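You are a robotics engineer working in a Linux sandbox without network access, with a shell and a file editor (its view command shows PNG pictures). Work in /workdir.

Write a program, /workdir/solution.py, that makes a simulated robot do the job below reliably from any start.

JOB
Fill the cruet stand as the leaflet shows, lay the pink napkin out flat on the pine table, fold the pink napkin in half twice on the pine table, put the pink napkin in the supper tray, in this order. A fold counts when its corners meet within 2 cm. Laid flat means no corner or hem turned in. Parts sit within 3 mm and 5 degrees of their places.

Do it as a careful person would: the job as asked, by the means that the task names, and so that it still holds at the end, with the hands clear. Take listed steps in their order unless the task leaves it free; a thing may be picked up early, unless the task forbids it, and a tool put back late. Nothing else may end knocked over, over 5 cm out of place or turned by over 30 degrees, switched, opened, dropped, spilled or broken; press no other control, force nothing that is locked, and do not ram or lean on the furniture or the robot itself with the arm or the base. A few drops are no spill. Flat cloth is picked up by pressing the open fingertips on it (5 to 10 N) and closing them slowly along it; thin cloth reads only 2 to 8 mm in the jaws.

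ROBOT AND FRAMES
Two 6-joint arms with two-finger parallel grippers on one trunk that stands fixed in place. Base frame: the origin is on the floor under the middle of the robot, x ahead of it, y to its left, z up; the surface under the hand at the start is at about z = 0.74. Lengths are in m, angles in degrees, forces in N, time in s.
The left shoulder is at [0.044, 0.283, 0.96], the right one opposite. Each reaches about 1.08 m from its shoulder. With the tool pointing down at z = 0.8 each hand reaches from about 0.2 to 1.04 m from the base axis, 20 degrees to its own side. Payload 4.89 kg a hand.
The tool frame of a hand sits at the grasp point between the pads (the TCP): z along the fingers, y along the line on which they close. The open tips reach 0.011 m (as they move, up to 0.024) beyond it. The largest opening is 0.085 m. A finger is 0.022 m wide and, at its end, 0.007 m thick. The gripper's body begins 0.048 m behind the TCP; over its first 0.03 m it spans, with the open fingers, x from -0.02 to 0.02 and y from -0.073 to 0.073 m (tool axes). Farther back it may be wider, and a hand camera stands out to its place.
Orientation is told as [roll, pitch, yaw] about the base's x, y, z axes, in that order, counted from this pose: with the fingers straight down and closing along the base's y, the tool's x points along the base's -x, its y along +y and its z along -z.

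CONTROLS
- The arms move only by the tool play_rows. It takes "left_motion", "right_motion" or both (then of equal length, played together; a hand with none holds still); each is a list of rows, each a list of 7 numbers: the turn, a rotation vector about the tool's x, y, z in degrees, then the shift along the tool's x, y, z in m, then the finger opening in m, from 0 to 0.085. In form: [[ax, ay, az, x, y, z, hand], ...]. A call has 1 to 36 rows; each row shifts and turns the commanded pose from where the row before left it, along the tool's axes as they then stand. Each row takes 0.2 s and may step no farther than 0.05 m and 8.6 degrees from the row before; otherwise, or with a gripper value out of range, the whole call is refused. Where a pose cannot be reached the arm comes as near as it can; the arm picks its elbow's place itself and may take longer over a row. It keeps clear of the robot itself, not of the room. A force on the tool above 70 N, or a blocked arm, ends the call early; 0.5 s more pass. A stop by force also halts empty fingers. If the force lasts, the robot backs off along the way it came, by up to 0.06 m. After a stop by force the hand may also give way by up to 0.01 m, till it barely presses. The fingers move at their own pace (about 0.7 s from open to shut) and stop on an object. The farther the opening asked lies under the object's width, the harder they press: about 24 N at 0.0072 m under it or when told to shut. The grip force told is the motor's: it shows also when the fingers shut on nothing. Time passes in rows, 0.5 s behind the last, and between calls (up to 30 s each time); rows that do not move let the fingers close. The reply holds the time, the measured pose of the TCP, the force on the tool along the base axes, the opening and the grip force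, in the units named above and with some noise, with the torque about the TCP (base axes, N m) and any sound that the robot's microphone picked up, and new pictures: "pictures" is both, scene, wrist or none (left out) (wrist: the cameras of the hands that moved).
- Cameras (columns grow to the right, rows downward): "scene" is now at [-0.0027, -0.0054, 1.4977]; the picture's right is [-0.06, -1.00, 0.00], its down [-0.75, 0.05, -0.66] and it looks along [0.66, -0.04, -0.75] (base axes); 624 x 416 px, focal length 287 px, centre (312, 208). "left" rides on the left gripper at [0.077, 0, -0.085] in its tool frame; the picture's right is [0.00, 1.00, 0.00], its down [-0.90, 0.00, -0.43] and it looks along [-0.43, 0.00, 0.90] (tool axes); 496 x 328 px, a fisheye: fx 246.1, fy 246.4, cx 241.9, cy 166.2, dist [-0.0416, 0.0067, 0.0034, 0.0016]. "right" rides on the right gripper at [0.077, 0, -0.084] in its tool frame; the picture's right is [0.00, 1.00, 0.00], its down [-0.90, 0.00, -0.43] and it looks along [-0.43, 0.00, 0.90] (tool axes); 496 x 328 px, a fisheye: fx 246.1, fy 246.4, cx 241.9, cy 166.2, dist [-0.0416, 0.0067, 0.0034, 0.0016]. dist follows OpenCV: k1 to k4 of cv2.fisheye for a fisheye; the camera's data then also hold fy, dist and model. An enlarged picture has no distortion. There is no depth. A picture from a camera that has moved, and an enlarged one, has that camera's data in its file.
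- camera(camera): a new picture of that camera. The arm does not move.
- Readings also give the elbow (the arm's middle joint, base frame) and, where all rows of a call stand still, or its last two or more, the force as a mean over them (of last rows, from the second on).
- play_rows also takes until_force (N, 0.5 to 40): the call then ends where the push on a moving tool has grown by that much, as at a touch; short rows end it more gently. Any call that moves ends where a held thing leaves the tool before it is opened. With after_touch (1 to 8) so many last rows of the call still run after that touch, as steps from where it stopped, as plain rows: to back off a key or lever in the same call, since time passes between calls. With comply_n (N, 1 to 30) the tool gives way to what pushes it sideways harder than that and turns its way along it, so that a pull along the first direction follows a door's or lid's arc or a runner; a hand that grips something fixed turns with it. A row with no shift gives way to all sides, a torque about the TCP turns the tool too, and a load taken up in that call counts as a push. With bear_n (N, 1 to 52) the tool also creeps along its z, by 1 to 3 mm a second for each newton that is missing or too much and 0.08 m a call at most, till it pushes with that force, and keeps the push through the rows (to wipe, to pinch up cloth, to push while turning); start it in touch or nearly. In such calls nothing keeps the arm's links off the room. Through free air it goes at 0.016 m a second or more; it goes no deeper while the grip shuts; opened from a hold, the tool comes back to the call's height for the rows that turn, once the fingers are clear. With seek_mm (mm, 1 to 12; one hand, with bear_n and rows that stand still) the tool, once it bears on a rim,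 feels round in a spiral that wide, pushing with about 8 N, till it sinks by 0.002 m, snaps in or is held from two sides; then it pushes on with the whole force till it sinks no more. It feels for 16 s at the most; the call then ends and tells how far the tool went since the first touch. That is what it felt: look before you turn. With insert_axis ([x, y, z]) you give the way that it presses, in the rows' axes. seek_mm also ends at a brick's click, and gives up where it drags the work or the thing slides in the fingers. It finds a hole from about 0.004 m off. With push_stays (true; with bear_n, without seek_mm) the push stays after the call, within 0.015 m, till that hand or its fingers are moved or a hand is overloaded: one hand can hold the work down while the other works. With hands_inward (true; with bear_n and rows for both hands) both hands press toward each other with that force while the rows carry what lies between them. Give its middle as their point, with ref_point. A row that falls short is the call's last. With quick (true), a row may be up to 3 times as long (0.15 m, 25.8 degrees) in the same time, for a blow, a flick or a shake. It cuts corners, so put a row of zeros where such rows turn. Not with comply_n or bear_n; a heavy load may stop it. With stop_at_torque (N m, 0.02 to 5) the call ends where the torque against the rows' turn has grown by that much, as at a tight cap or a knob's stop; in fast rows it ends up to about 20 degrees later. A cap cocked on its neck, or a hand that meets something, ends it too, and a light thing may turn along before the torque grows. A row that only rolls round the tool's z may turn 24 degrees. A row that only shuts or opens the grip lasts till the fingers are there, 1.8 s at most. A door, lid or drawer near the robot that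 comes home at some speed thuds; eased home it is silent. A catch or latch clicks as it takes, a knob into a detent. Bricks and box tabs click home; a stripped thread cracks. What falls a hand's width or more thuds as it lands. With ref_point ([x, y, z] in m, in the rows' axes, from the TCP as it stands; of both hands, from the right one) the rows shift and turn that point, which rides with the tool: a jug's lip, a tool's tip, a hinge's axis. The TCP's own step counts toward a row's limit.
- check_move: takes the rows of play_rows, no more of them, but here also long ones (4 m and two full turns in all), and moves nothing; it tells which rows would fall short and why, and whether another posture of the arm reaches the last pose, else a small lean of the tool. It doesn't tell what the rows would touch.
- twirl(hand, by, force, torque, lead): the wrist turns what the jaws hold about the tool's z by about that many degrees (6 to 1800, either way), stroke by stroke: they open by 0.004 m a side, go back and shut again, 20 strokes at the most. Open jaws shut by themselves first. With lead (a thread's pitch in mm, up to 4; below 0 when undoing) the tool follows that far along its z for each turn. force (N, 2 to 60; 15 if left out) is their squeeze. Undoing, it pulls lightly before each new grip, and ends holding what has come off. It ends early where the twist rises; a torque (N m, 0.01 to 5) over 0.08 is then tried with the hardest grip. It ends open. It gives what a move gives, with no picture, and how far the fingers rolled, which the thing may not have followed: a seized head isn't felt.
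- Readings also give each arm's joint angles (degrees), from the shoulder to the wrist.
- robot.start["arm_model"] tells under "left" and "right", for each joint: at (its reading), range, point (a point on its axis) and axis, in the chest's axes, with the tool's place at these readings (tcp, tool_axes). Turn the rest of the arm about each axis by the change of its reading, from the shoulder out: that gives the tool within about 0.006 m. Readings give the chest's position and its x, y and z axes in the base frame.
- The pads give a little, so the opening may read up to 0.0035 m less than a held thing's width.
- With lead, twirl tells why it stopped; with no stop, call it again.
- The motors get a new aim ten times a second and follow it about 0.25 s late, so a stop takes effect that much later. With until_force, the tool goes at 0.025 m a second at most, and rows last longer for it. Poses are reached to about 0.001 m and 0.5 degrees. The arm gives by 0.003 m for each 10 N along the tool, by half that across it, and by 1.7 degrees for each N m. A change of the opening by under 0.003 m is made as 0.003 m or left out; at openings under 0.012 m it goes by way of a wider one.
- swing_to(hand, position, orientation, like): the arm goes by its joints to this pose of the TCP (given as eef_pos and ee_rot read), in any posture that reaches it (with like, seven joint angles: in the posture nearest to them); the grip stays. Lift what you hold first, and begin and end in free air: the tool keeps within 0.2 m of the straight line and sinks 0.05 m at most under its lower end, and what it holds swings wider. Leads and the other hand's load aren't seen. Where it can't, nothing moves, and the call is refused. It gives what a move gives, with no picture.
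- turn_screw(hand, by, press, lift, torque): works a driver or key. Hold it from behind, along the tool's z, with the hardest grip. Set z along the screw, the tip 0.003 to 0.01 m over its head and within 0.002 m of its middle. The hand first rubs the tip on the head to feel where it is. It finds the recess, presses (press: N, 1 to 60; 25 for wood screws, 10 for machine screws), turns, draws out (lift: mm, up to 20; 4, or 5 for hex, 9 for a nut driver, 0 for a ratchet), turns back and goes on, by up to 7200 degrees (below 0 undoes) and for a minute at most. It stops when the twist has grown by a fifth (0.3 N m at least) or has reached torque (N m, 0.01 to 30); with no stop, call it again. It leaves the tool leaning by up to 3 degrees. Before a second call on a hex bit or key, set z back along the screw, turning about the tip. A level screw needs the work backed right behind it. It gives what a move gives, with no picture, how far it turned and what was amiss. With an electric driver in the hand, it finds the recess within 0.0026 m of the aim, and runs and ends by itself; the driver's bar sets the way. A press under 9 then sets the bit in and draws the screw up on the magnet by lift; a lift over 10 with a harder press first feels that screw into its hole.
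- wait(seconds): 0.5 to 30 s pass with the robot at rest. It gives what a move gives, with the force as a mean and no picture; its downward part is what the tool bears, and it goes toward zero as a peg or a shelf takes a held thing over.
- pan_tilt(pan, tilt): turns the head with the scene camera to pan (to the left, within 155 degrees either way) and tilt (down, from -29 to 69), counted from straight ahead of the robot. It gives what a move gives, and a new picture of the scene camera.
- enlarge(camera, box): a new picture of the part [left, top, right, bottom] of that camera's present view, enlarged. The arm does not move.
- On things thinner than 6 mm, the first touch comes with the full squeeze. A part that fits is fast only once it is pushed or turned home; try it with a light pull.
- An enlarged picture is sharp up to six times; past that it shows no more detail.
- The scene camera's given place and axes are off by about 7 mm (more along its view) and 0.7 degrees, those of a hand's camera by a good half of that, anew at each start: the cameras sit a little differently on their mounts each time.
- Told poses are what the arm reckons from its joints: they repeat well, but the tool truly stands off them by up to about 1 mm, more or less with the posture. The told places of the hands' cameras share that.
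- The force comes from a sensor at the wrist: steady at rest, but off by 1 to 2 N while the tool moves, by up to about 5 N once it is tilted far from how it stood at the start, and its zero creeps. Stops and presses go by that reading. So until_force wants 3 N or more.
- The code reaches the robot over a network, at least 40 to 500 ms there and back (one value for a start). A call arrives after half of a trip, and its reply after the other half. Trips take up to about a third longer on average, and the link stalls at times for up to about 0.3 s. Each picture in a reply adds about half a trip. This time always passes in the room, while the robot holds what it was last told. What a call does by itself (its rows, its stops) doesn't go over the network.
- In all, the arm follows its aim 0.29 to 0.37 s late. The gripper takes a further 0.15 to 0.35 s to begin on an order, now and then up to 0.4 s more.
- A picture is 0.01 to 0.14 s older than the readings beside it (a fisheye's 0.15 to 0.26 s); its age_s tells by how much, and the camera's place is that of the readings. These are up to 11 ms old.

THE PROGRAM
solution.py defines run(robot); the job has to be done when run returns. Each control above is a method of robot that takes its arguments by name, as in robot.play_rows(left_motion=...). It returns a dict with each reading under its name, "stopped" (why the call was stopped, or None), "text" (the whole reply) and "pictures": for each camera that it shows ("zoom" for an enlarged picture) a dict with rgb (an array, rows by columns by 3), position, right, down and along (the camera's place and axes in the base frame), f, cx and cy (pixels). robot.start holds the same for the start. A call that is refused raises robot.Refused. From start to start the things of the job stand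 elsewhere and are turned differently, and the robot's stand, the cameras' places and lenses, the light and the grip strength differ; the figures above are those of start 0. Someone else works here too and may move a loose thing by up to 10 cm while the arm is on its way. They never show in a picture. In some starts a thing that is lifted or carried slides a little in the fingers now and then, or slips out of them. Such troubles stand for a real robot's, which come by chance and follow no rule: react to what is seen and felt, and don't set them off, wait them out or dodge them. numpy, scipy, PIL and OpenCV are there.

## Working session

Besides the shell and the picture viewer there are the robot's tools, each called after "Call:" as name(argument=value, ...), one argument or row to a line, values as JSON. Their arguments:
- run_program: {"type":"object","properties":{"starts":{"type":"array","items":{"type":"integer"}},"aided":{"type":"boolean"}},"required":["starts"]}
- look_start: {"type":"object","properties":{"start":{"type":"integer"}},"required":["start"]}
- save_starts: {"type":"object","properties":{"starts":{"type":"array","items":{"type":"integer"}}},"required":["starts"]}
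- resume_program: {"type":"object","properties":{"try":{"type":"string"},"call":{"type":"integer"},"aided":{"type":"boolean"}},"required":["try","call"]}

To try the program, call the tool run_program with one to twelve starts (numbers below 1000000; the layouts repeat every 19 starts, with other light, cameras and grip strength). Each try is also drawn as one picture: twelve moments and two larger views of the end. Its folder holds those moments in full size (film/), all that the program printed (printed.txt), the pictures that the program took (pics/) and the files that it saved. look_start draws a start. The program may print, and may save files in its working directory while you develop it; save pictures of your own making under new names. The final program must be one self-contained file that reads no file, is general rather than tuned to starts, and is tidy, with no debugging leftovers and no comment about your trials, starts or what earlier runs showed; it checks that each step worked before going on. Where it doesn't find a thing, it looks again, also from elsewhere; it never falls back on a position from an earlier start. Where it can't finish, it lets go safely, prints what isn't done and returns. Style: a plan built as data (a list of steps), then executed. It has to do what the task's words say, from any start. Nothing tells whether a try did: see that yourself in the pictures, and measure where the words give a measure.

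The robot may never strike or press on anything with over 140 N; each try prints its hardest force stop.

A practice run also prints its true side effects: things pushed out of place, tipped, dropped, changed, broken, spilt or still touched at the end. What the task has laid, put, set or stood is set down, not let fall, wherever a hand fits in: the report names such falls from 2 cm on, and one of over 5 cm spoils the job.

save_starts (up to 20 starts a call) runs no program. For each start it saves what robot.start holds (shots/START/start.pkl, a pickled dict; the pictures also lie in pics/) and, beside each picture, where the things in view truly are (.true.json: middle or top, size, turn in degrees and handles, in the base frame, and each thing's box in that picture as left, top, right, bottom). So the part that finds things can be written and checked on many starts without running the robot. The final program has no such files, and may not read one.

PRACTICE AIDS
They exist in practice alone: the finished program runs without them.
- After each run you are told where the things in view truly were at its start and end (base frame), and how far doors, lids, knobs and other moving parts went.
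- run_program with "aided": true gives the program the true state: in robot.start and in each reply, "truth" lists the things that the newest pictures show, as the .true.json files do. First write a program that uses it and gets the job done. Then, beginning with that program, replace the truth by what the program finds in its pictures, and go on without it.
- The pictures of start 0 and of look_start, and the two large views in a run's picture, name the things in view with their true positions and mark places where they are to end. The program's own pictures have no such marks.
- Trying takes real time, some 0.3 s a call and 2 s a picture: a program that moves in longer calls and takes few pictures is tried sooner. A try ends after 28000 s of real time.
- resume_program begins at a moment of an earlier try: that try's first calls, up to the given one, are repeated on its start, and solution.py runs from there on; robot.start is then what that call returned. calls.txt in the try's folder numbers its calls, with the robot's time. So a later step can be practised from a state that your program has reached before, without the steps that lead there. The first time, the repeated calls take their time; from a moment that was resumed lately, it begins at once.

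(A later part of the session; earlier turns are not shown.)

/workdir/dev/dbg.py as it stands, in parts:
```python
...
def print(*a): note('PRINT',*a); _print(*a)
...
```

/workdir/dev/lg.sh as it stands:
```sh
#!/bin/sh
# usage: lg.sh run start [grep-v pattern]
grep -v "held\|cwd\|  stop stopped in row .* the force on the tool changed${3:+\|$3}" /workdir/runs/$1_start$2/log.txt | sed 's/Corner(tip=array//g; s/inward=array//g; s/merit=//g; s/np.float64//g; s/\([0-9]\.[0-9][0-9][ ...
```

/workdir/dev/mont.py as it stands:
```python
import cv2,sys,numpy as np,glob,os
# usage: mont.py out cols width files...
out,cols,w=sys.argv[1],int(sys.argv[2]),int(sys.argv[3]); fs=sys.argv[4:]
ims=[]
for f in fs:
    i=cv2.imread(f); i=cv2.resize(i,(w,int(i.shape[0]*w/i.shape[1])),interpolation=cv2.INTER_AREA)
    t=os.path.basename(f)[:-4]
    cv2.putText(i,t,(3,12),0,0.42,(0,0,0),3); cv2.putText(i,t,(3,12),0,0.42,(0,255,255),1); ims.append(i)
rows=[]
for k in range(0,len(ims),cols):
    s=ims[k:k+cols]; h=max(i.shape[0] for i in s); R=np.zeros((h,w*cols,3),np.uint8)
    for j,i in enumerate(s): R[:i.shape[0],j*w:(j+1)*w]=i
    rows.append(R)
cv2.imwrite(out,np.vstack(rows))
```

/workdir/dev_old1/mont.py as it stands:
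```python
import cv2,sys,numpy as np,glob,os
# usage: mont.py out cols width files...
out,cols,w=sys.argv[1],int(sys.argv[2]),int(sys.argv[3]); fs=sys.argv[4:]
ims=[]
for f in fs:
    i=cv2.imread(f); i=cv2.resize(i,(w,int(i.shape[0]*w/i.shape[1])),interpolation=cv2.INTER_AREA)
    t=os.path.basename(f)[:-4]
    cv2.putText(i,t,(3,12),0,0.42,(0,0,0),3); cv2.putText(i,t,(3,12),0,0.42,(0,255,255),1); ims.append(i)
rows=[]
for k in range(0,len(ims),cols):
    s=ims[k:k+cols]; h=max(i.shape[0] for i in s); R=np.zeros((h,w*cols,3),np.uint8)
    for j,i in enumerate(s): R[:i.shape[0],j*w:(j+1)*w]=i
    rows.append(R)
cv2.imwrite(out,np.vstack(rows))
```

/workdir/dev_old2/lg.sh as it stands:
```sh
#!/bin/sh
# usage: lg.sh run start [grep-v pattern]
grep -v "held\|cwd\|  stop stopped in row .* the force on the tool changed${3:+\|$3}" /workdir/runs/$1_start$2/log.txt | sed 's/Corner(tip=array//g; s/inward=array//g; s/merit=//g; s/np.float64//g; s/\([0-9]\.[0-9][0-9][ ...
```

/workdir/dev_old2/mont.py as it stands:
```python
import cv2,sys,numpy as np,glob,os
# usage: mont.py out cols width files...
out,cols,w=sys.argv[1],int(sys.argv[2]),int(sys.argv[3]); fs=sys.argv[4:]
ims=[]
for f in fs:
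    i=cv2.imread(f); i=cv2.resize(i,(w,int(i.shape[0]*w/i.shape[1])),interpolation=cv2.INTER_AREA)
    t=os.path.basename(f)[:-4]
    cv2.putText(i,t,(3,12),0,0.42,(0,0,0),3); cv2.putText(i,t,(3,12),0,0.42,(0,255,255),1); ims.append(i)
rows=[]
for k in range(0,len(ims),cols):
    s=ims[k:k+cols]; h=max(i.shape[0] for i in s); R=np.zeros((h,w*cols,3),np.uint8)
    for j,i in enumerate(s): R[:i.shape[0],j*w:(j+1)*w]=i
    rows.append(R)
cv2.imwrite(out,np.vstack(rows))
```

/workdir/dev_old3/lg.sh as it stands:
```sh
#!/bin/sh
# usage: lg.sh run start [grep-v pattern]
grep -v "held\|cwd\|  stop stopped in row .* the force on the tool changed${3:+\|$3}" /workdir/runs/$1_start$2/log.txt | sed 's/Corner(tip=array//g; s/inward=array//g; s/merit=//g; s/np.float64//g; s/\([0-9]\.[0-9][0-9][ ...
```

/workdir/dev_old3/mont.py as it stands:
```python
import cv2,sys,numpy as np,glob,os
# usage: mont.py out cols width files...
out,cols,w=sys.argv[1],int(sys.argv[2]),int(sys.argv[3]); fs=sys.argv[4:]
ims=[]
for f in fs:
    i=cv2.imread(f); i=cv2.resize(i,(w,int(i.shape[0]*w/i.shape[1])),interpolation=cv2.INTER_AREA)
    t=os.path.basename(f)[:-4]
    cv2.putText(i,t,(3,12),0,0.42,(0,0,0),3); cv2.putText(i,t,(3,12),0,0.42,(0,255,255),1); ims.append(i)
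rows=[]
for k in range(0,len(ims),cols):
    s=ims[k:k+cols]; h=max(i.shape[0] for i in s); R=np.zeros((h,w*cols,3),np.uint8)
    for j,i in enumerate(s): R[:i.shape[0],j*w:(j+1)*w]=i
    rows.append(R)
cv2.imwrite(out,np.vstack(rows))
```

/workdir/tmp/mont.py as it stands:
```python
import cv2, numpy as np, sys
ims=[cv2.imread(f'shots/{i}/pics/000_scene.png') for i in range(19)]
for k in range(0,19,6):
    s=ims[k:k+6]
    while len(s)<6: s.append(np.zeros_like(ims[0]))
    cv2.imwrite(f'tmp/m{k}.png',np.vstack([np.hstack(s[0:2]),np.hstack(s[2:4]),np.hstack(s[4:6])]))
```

```bash
cd /workdir; ls runs/007_start1/ runs/007_start1/pics | head -60; cat runs/007_start1/log.txt | cut -c1-200 | head -30; grep -h "  down" runs/0*/log.txt | sed 's/stopped in row.*as far along as[^[]*//' | cut -c1-150 | tail -50
```

```text
runs/007_start1/:
calls.txt
film
film.png
log.txt
moves.txt
pics
printed.txt
solution.py
state.pkl
truth.json

runs/007_start1/pics:
000_left.json
000_left.png
000_right.json
000_right.png
000_scene.json
000_scene.png
003_scene.json
003_scene.png
006_left.json
006_left.png
007_right.json
007_right.png
011_left.json
011_left.png
012_right.json
012_right.png
016_left.json
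016_left.png
017_right.json
017_right.png
020_left.json
020_left.png
021_right.json
021_right.png
025_zoom.json
025_zoom.png
026_zoom.json
026_zoom.png
027_zoom.json
027_zoom.png
028_zoom.json
028_zoom.png
030_zoom.json
030_zoom.png
031_zoom.json
031_zoom.png
035_zoom.json
035_zoom.png
042_zoom.json
042_zoom.png
049_zoom.json
049_zoom.png
050_zoom.json
050_zoom.png
051_zoom.json
051_zoom.png
055_zoom.json
[30 80s sim47] look salt pot [0.8202 0.2011 0.74  ] 0.9561
[35 93s sim56] grip salt pot 0.0317 38.8
[36 94s sim56] held salt pot [0.8205 0.2021 0.74  ] 0.7816 [-0.0008  0.0011  0.0489]
[37 97s sim58]   stop stopped in row 5 (left hand): the held thing left the tool; the commanded pose is now the measured one []
[37 97s sim58] PRINT set the salt pot in its place: stopped in row 5 (left hand): the held thing left the tool; the commanded pose is now the measured one
[46 122s sim73] look salt pot [0.6862 0.0506 0.74  ] 0.2982
[46 122s sim73] PRINT set the salt pot in its place: the salt pot is not where it was
[55 148s sim87] look salt pot [0.6864 0.0508 0.74  ] 0.2895
[55 148s sim87] PRINT set the salt pot in its place: the salt pot is not where it was
[64 171s sim102] look pepper pot [0.6606 0.1019 0.74  ] 0.886
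[69 183s sim111] grip pepper pot 0.032 38.9
[70 185s sim111] held pepper pot [0.6606 0.1011 0.74  ] 0.7303 [-0.0007  0.0006  0.0495]
[74 197s sim117] review pepper pot [ 0.8272 -1.3016 -1.1033] 0.8966
[75 198s sim117] hole pepper pot [0.7897 0.4462 0.748 ] 287.4 0.9397
[78 204s sim120] review pepper pot [ 0.7446 -1.1928 -0.9514] 0.8736
[79 205s sim120] hole pepper pot [0.7896 0.4465 0.748 ] 287.4 0.9592
[82 216s sim126]   stop stopped in row 11 (left hand): the force on the tool changed by as much as was asked; the commanded pose now lies on the row's line, as far along as the tool got []
[82 216s sim126] down pepper pot stopped in row 11 (left hand): the force on the tool changed by as much as was asked; the commanded pose now lies on the row's line, as far along as the tool got [ 0.0
[87 224s sim132] seated pepper pot [-0.0002  0.001   0.    ] 0.9359
[90 229s sim136] look vinegar bottle [0.5226 0.1922 0.74  ] 0.9236
[95 236s sim143] grip vinegar bottle 0.0189 38.8
[96 237s sim143] held vinegar bottle [0.5233 0.1932 0.74  ] 0.8571 [-0.0017  0.0003  0.0905]
[100 245s sim149] review vinegar bottle [ 0.3167 -0.193  -0.2464] 0.7946
[101 246s sim149] hole vinegar bottle [0.804  0.4003 0.748 ] 287.5 0.9012
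[104 251s sim152] review vinegar bottle [ 0.6703 -0.0578 -0.4073] 0.7054
[105 253s sim152] hole vinegar bottle [0.8039 0.4003 0.748 ] 287.5 0.9205
[108 260s sim158]   stop stopped in row 11 (left hand): the force on the tool changed by as much as was asked; the commanded pose now lies on the row's line, as far along as the tool got []
[108 260s sim158] down vinegar bottle stopped in row 11 (left hand): the force on the tool changed by as much as was asked; the commanded pose now lies on the row's line, as far along as the tool got 
[113 269s sim163] seated vinegar bottle [-0.0004 -0.0009  0.    ] 0.9167
[116 273s sim168] look oil bottle [0.5499 0.1012 0.74  ] 0.9653
```

```bash
cd /workdir; grep -h "  *down " runs/0*/log.txt | sed 's/stopped in row.*tool got//; s/^\[[^]]*\]//' | cut -c1-120 | tail -60; grep -h "seated" runs/04*/log.txt | sed 's/^\[[^]]*\]//' | sort | head -50; cat runs/042_start7/printed.txt | head
```

```text
 down salt pot  [ 0.0005  0.0001 -0.0005] [ 0.1 -0.8  1.4]
 down pepper pot  [-0.0001 -0.0001 -0.0001] [-0.4 -0.4  1.2]
 down vinegar bottle  [ 0.0004 -0.0001 -0.0001] [-0.3  0.   0.5]
 down oil bottle  [ 0.0008 -0.0001  0.0001] [-0.2 -0.3  0.9]
 down mustard pot  [ 0.0004  0.0004 -0.0004] [-0.5 -0.6  1.1]
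 down mustard lid  [ 0.0004 -0.0001 -0.001 ] [ 0.4 -0.1  1.3]
 down pepper pot  [ 0.0003  0.0006 -0.0002] [0.4 0.4 0.7]
 down vinegar bottle  [ 0.0003 -0.0002  0.    ] [-0.3  0.6  1.5]
 down oil bottle  [-0.     -0.0008  0.0023] [ 0.3 -0.4  1.1]
 down mustard pot  [0.0003 0.0001 0.0072] [0.5 0.  0. ]
 down mustard lid  [ 0.0001  0.0005 -0.0013] [0.1 0.2 1.3]
 down salt pot  [-0.0002  0.0005  0.005 ] [0.3 1.3 0.4]
 down pepper pot  [-0.0005  0.0003  0.0016] [0.2 1.4 1. ]
 down vinegar bottle  [ 0.0003 -0.      0.0003] [-0.2  0.5  0.5]
 down oil bottle  [ 0.0002  0.0005 -0.0001] [-0.5  0.5  1.4]
 down mustard pot  [0.0001 0.0001 0.0001] [-0.1  1.1  0.7]
 down mustard lid  [-0.0001 -0.0003 -0.0007] [-0.7  0.4  0.6]
 0 down w 0.0305 g 0.5 fz 6.08 z 0.7647 corner -1 0.74 far 0 top 0.749
 1 down w 0.0305 g 0.3 fz 5.1 z 0.7648 corner 0 0.74 far 0 top 0.75
 3 down w 0.03 g 0.7 fz 9.1 z 0.7646 corner 0 0.74 far 0 top 0.753
 2 down w 0.0401 g 1 fz 6.97 z 0.7637 corner 0 0.74 far 0 top 0.751
 down salt pot  [-0.0008  0.0001 -0.0002] [-0.4  0.   1.3]
 down pepper pot  [0.0006 0.0003 0.    ] [-0.8 -0.8  1.6]
 down vinegar bottle  [ 0.0005  0.0001 -0.0003] [-0.2  0.3  1. ]
 down oil bottle  [-0.0003  0.0001 -0.0001] [-1.3  0.1  1.4]
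 down mustard pot  [-0.0004 -0.0002 -0.0003] [-0.2 -0.3 -0.1]
 down mustard lid  [-0.0005 -0.0001 -0.0012] [ 0.  -0.1  0.4]
 down salt pot  [-0.0004  0.0005  0.0001] [0.5 0.  1.4]
 down pepper pot  [-0.     -0.0007  0.0001] [-0.7  0.1  1.4]
 down vinegar bottle  [0.0009 0.0007 0.0002] [-0.8  0.6  0.7]
 down oil bottle  [ 0.0002 -0.0005  0.0064] [0.3 0.4 1.2]
 down mustard pot  [0.0005 0.0004 0.0002] [-0.3  0.   1. ]
 down mustard lid  [ 0.0003  0.     -0.001 ] [0.2 0.4 1.2]
 down salt pot  [-0.0003 -0.0004  0.0002] [0.  0.  0.7]
 down pepper pot  [0.0001 0.0008 0.    ] [0.3 0.  0.5]
 down vinegar bottle  [-0.0004 -0.0008  0.    ] [0.3 0.  0.4]
 down oil bottle  [ 0.0006 -0.0002  0.0002] [ 0.5 -0.2  0.6]
 down mustard pot  [ 0.0002 -0.0001 -0.0002] [0.5 0.4 0.3]
 down mustard lid  [-0.0004 -0.0003 -0.0009] [1.3 0.2 1. ]
 down salt pot  [0.0001 0.001  0.0001] [0.2 0.1 0.6]
 down pepper pot  [ 0.0006 -0.0001  0.0013] [0.2 0.1 0.9]
 down vinegar bottle  [ 0.0005 -0.0005  0.0002] [0.2 0.  0.5]
 down oil bottle  [-0.0004 -0.0001  0.0119] [-0.2  0.1  0.2]
 down mustard pot  [ 0.0003 -0.0005  0.0001] [ 0.1 -0.1  0.2]
 down salt pot  [ 0.0002 -0.0002  0.004 ] [1.1 0.2 0.3]
 down pepper pot  [-0.0002 -0.0003 -0.0001] [ 0.4 -0.3  0.5]
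 down vinegar bottle  [0.0007 0.0001 0.0001] [ 0.7  0.4 -0.5]
 down oil bottle  [-0.0002  0.0005  0.0032] [0.8 0.  0.4]
 down mustard pot  [-0.0001  0.0002  0.0001] [ 0.7 -0.7  0.1]
 down mustard lid  [ 0.0002 -0.0001 -0.0011] [ 0.2 -0.2  0.1]
 seated mustard lid [ 0.0003 -0.0003  0.    ] 0.95
 seated mustard lid [-0.     -0.0006  0.    ] 0.9667
 seated mustard lid [-0.0002 -0.0003  0.    ] 0.9667
 seated mustard lid [-0.0003  0.0003  0.    ] 0.9667
 seated mustard pot [-0.0001 -0.0003  0.    ] 0.9359
 seated mustard pot [-0.0002 -0.0004  0.    ] 0.9359
 seated mustard pot [-0.0004  0.0005  0.    ] 0.8974
 seated mustard pot [-0.0005 -0.0001  0.    ] 0.9359
 seated mustard pot [-0.0007  0.0002  0.    ] 0.9359
 seated oil bottle [ 0.0001 -0.0006  0.    ] 0.9352
 seated oil bottle [ 0.0013 -0.0013  0.    ] 0.9537
 seated oil bottle [-0.0001 -0.0006  0.    ] 0.9352
 seated oil bottle [-0.0004 -0.0005  0.    ] 0.8704
 seated oil bottle [-0.0008  0.0003  0.    ] 0.9259
 seated pepper pot [ 0.0009 -0.0002  0.    ] 0.8205
 seated pepper pot [-0.0001 -0.0009  0.    ] 0.859
 seated pepper pot [-0.0002 -0.0004  0.    ] 0.8205
 seated pepper pot [-0.0004  0.      0.    ] 0.8718
 seated pepper pot [0.0004 0.0002 0.    ] 0.7436
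 seated salt pot [-0.0003  0.001   0.    ] 0.9615
 seated salt pot [-0.0005  0.0003  0.    ] 0.9744
 seated salt pot [-0.0009 -0.0003  0.    ] 0.9103
 seated salt pot [-0.001   0.0005  0.    ] 0.9359
 seated salt pot [-0.0011  0.0003  0.    ] 0.9103
 seated vinegar bottle [ 0.0002 -0.0007  0.    ] 0.963
 seated vinegar bottle [ 0.0005 -0.0002  0.    ] 0.8981
 seated vinegar bottle [-0.0003 -0.0006  0.    ] 0.9074
 seated vinegar bottle [-0.0015  0.0002  0.    ] 0.8796
 seated vinegar bottle [0.0001 0.     0.    ] 0.9074
set the mustard pot in its place: stopped in row 5 (left hand): the held thing left the tool; the commanded pose is now the measured one
fold the napkin in half again: the napkin does not lie folded in four
put the napkin in the tray: the napkin does not lie folded in four
```

```bash
cd /workdir; for f in $(grep -l "  *down [sopvm]" runs/0*/log.txt); do python3 - $f <<'E'
import sys,re
L=open(sys.argv[1]).read().split('\n')
for i,l in enumerate(L):
    m=re.search(r'down (\w+ \w+) .*tool got \[(.*?)\]',l)
    if m and float(m.group(2).split()[2])>0.0012:
        print(sys.argv[1])
        for k in L[max(i-8,0):i+2]:
            if m.group(1) in k and 'hole' not in k and 'STEP' not in k: print('   ',re.sub('stopped in row.*tool got','',k)[:130])
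E
done
```

```text
runs/007_start1/log.txt
    [116 273s sim168] look oil bottle [0.5499 0.1012 0.74  ] 0.9653
    [121 281s sim175] grip oil bottle 0.0184 39.1
    [122 282s sim175] held oil bottle [0.5503 0.102  0.74  ] 0.7928 [-0.0022 -0.0005  0.0907]
    [126 292s sim181] review oil bottle [ 0.5743 -1.0588 -0.7836] 0.7273
    [130 300s sim185] review oil bottle [ 1.4825  0.6111 -0.9499] 0.7232
    [134 309s sim190] down oil bottle  [-0.     -0.0008  0.0023] [ 0.3 -0.4  1.1]
    [139 316s sim195] seated oil bottle [-0.0008 -0.0006  0.    ] 0.9167
runs/007_start1/log.txt
    [142 323s sim200] look mustard pot [0.5152 0.2764 0.74  ] 0.9649
    [147 338s sim210] grip mustard pot 0.04 38.5
    [148 339s sim210] held mustard pot [0.5153 0.2774 0.74  ] 0.9481 [-0.0001  0.0012  0.0401]
    [152 351s sim215] review mustard pot [-0.0932  0.4943 -0.3185] 0.9744
    [156 358s sim218] review mustard pot [ 0.114   0.5199 -0.3153] 0.9481
    [160 366s sim223] down mustard pot  [0.0003 0.0001 0.0072] [0.5 0.  0. ]
    [165 373s sim229] seated mustard pot [-0.0001  0.0007  0.    ] 0.8718
runs/007_start6/log.txt
    [30 84s sim48] look salt pot [0.6227 0.3419 0.74  ] 0.9474
    [35 99s sim57] grip salt pot 0.0315 33.2
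    [36 100s sim57] held salt pot [0.6234 0.3431 0.74  ] 0.8721 [-0.0008  0.0007  0.0493]
    [40 112s sim63] review salt pot [-0.012   0.3971  3.9118] 0.7159
    [44 121s sim66] review salt pot [-0.291   0.8366  4.0708] 0.7273
    [48 131s sim70] down salt pot  [-0.0002  0.0005  0.005 ] [0.3 1.3 0.4]
    [53 139s sim76] seated salt pot [-0.0007  0.0008  0.    ] 0.9231
runs/007_start6/log.txt
    [56 146s sim80] look pepper pot [0.5331 0.3378 0.74  ] 0.886
    [61 158s sim90] grip pepper pot 0.0315 33.1
    [62 159s sim90] held pepper pot [0.5339 0.3389 0.74  ] 0.7701 [-0.0012  0.0015  0.0486]
    [66 172s sim95] review pepper pot [ 1.1418 -0.3577 -1.295 ] 0.8276
    [70 180s sim98] review pepper pot [ 1.0417 -0.6152 -1.1736] 0.8256
    [74 191s sim104] down pepper pot  [-0.0005  0.0003  0.0016] [0.2 1.4 1. ]
    [79 199s sim109] seated pepper pot [-0.0006 -0.0006  0.    ] 0.7564
runs/042_start1/log.txt
    [97 262s sim141] look oil bottle [0.5503 0.1013 0.74  ] 0.9722
    [102 272s sim148] grip oil bottle 0.0184 38.6
    [103 273s sim148] held oil bottle [0.5505 0.102  0.74  ] 0.8929 [0.     0.0006 0.0899]
    [106 286s sim154] review oil bottle [ 0.9362  3.5234 -0.5138] 0.7478
    [110 294s sim157] review oil bottle [0.1852 1.3068 0.9778] 0.6579
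    [114 305s sim162] down oil bottle  [ 0.0002 -0.0005  0.0064] [0.3 0.4 1.2]
    [119 313s sim168] seated oil bottle [ 0.0001 -0.0006  0.    ] 0.9352
runs/042_start5/log.txt
    [49 183s sim101] look pepper pot [0.4014 0.2155 0.74  ] 0.9386
    [54 198s sim113] grip pepper pot 0.032 34.8
    [55 200s sim113] held pepper pot [0.4014 0.2164 0.74  ] 0.8837 [0.0004 0.0005 0.0493]
    [58 212s sim120] review pepper pot [-0.0006 -1.0036 -1.0251] 0.7326
    [62 222s sim125] review pepper pot [ 0.2578 -1.3388 -1.0657] 0.6395
    [66 234s sim133] down pepper pot  [ 0.0006 -0.0001  0.0013] [0.2 0.1 0.9]
    [71 246s sim140] seated pepper pot [-0.0001 -0.0009  0.    ] 0.859
runs/042_start5/log.txt
    [97 323s sim185] look oil bottle [0.7364 0.4136 0.74  ] 0.9792
    [102 335s sim195] grip oil bottle 0.0184 34.3
    [103 338s sim195] held oil bottle [0.7362 0.4136 0.74  ] 0.9196 [0.     0.0006 0.0903]
    [106 350s sim201] review oil bottle [ 1.2434 -0.1438  0.3212] 0.3894
    [110 364s sim206] review oil bottle [0.3741 1.2073 0.3343] 0.5439
    [114 376s sim213] down oil bottle  [-0.0004 -0.0001  0.0119] [-0.2  0.1  0.2]
    [119 387s sim220] seated oil bottle [ 0.0013 -0.0013  0.    ] 0.9537
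runs/042_start7/log.txt
    [25 94s sim46] look salt pot [0.6988 0.4241 0.74  ] 0.9649
    [30 105s sim56] grip salt pot 0.0317 33
    [31 106s sim56] held salt pot [0.6992 0.4237 0.74  ] 0.8941 [-0.0001 -0.0002  0.0491]
    [34 114s sim60] review salt pot [ 1.1726 -1.3823 -0.8068] 0.9036
    [38 121s sim63] review salt pot [ 1.21    2.4284 -0.8814] 0.9186
    [42 131s sim68] down salt pot  [ 0.0002 -0.0002  0.004 ] [1.1 0.2 0.3]
    [47 138s sim74] seated salt pot [-0.0005  0.0003  0.    ] 0.9744
runs/042_start7/log.txt
    [97 244s sim138] look oil bottle [0.5741 0.4261 0.74  ] 0.9444
    [102 253s sim146] grip oil bottle 0.0185 32.7
    [103 254s sim146] held oil bottle [0.5743 0.4256 0.74  ] 0.9107 [0.0001 0.0006 0.0903]
    [106 264s sim151] review oil bottle [ 0.7722 -1.3733 -0.7556] 0.5364
    [110 271s sim154] review oil bottle [ 0.3593 -0.8977 -0.5659] 0.7798
    [114 281s sim159] down oil bottle  [-0.0002  0.0005  0.0032] [0.8 0.  0.4]
    [119 290s sim165] seated oil bottle [-0.0008  0.0003  0.    ] 0.9259
```

```bash
cd /workdir; W=210 dev/lg.sh 042 12 "look \|grip \|review\|hole\|down \|seated" | tail -45; ls runs/042_start12/k*; 
```

```text
[65 198s] STEP set the oil bottle in its place
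[65 198s] PRINT set the oil bottle in its place: the oil bottle or the stand is not in sight
[72 213s] STEP set the oil bottle in its place
[72 213s] PRINT set the oil bottle in its place: the oil bottle or the stand is not in sight
[79 228s] STEP set the mustard pot in its place
[79 228s] PRINT set the mustard pot in its place: the mustard pot or the stand is not in sight
[86 243s] STEP set the mustard pot in its place
[86 243s] PRINT set the mustard pot in its place: the mustard pot or the stand is not in sight
[93 260s] STEP set the mustard lid in its place
[93 260s] PRINT set the mustard lid in its place: the mustard lid or the stand is not in sight
[100 279s] STEP set the mustard lid in its place
[100 279s] PRINT set the mustard lid in its place: the mustard lid or the stand is not in sight
[107 296s] STEP make room for the napkin
[110 306s]   bed Frame(centre=array([0.449,0.010]),yaw=(-0.154)) 0.042 [-0.000 -0.06  ]
[123 345s] STEP make room for the napkin
[126 356s]   bed Frame(centre=array([0.449,0.010]),yaw=(-0.154)) 0.039 [0. 0.]
[126 356s] STEP lay the napkin out flat
[129 367s] CLOTH area 0.316 open 0.26 top 0.801 [[674,115,1],[702,1,1],[546,-39,1],[516,92,3]] gaps [117,200,160,161,207,134]
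[129 367s]   shape? 0 [0.175 0.211 0.113 0.160] 0.030 [0.75,0.22,0.1,0.09]
[129 367s]   pair ([0.515,0.097]),([ 0.445,-0.895]),0.749) ([ 0.572,-0.068]),([-0.064, 0.997]),0.222) 1.882
[131 374s]   corner seen-expected [0,-4] true-expected [[1,-6,3]]
[136 408s]   pinch left 0.042 0.002
[138 421s] CLOTH area 0.257 open 0.33 top 0.803 [[681,123,1],[700,3,1],[512,-4,1],[525,161,19]] gaps [121,211,162,188,236,166]
[140 439s]   corner seen-expected [1,-5] true-expected [[-5,25,1]]
[145 474s]   pinch right 0.042 0.001
[147 495s]   taut 0.162
[149 532s]   lean 20
[154 552s] CLOTH area 0.615 open 0.54 top 0.774 [[689,119,1],[508,-59,1],[731,-71,5],[742,98,18]] gaps [254,195,59,223,282,170]
[154 552s]   shape? 0 [0.171 0.260 0.261 0.210] 0.034 [0.0,0.84,0.12,0.23]
[154 552s]   pair ([ 0.507,-0.053]),([0.904,0.426 ]),0.840) ([ 0.761,-0.111]),([-0.403, 0.914]),0.116) 1.36
[156 558s]   corner seen-expected [1,-5] true-expected [[0,-5,1]]
[161 583s]   pinch left 0.042 0.002
[163 595s] CLOTH area 0.202 open 0.38 top 0.782 [[689,119,1],[621,66,12],[710,-65,3],[739,97,19]] gaps [87,185,58,159,122,165]
[165 609s]   corner seen-expected None true-expected []
[165 609s] PRINT lay the napkin out flat: the napkin's corner is not where it was
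[172 626s] STEP lay the napkin out flat
[175 634s] CLOTH area 0.439 open 0.41 top 0.775 [[689,119,1],[609,58,6],[709,-65,3],[739,97,19]] gaps [101,185,58,159,136,166]
[175 634s]   shape? 0 [0.200 0.098 0.25   0.224] 0.033 [0.23,0.0,0.04,0.21]
[175 634s]   pair ([0.567 ,0.108]),([ 0.923,-0.383]),0.225) ([ 0.749,-0.100]),([-0.708, 0.706 ]),0.043) 0.858
[177 640s]   corner seen-expected [-5,-19] true-expected []
[182 675s]   pinch left 0.042 0.002
[184 686s] CLOTH area 0.275 open 0.35 top 0.788 [[734,129,1],[666,119,22],[684,-39,3],[769,97,19]] gaps [72,175,51,160,105,161]
[186 708s]   corner seen-expected None true-expected []
[186 708s] PRINT lay the napkin out flat: the napkin's corner is not where it was
[193 728s] END
runs/042_start12/k129_cloth.jpg
runs/042_start12/k131_corner.jpg
runs/042_start12/k138_cloth.jpg
runs/042_start12/k140_corner.jpg
runs/042_start12/k154_cloth.jpg
runs/042_start12/k156_corner.jpg
runs/042_start12/k163_cloth.jpg
runs/042_start12/k165_corner.jpg
runs/042_start12/k175_cloth.jpg
runs/042_start12/k177_corner.jpg
runs/042_start12/k184_cloth.jpg
runs/042_start12/k186_corner.jpg
```

```bash
cd /workdir; R=runs/042_start12; python3 dev/mont.py tmp/m.png 3 520 $R/k129_cloth.jpg $R/k138_cloth.jpg $R/k140_corner.jpg $R/k154_cloth.jpg $R/k163_cloth.jpg $R/k175_cloth.jpg
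```

```text
(no output)
```

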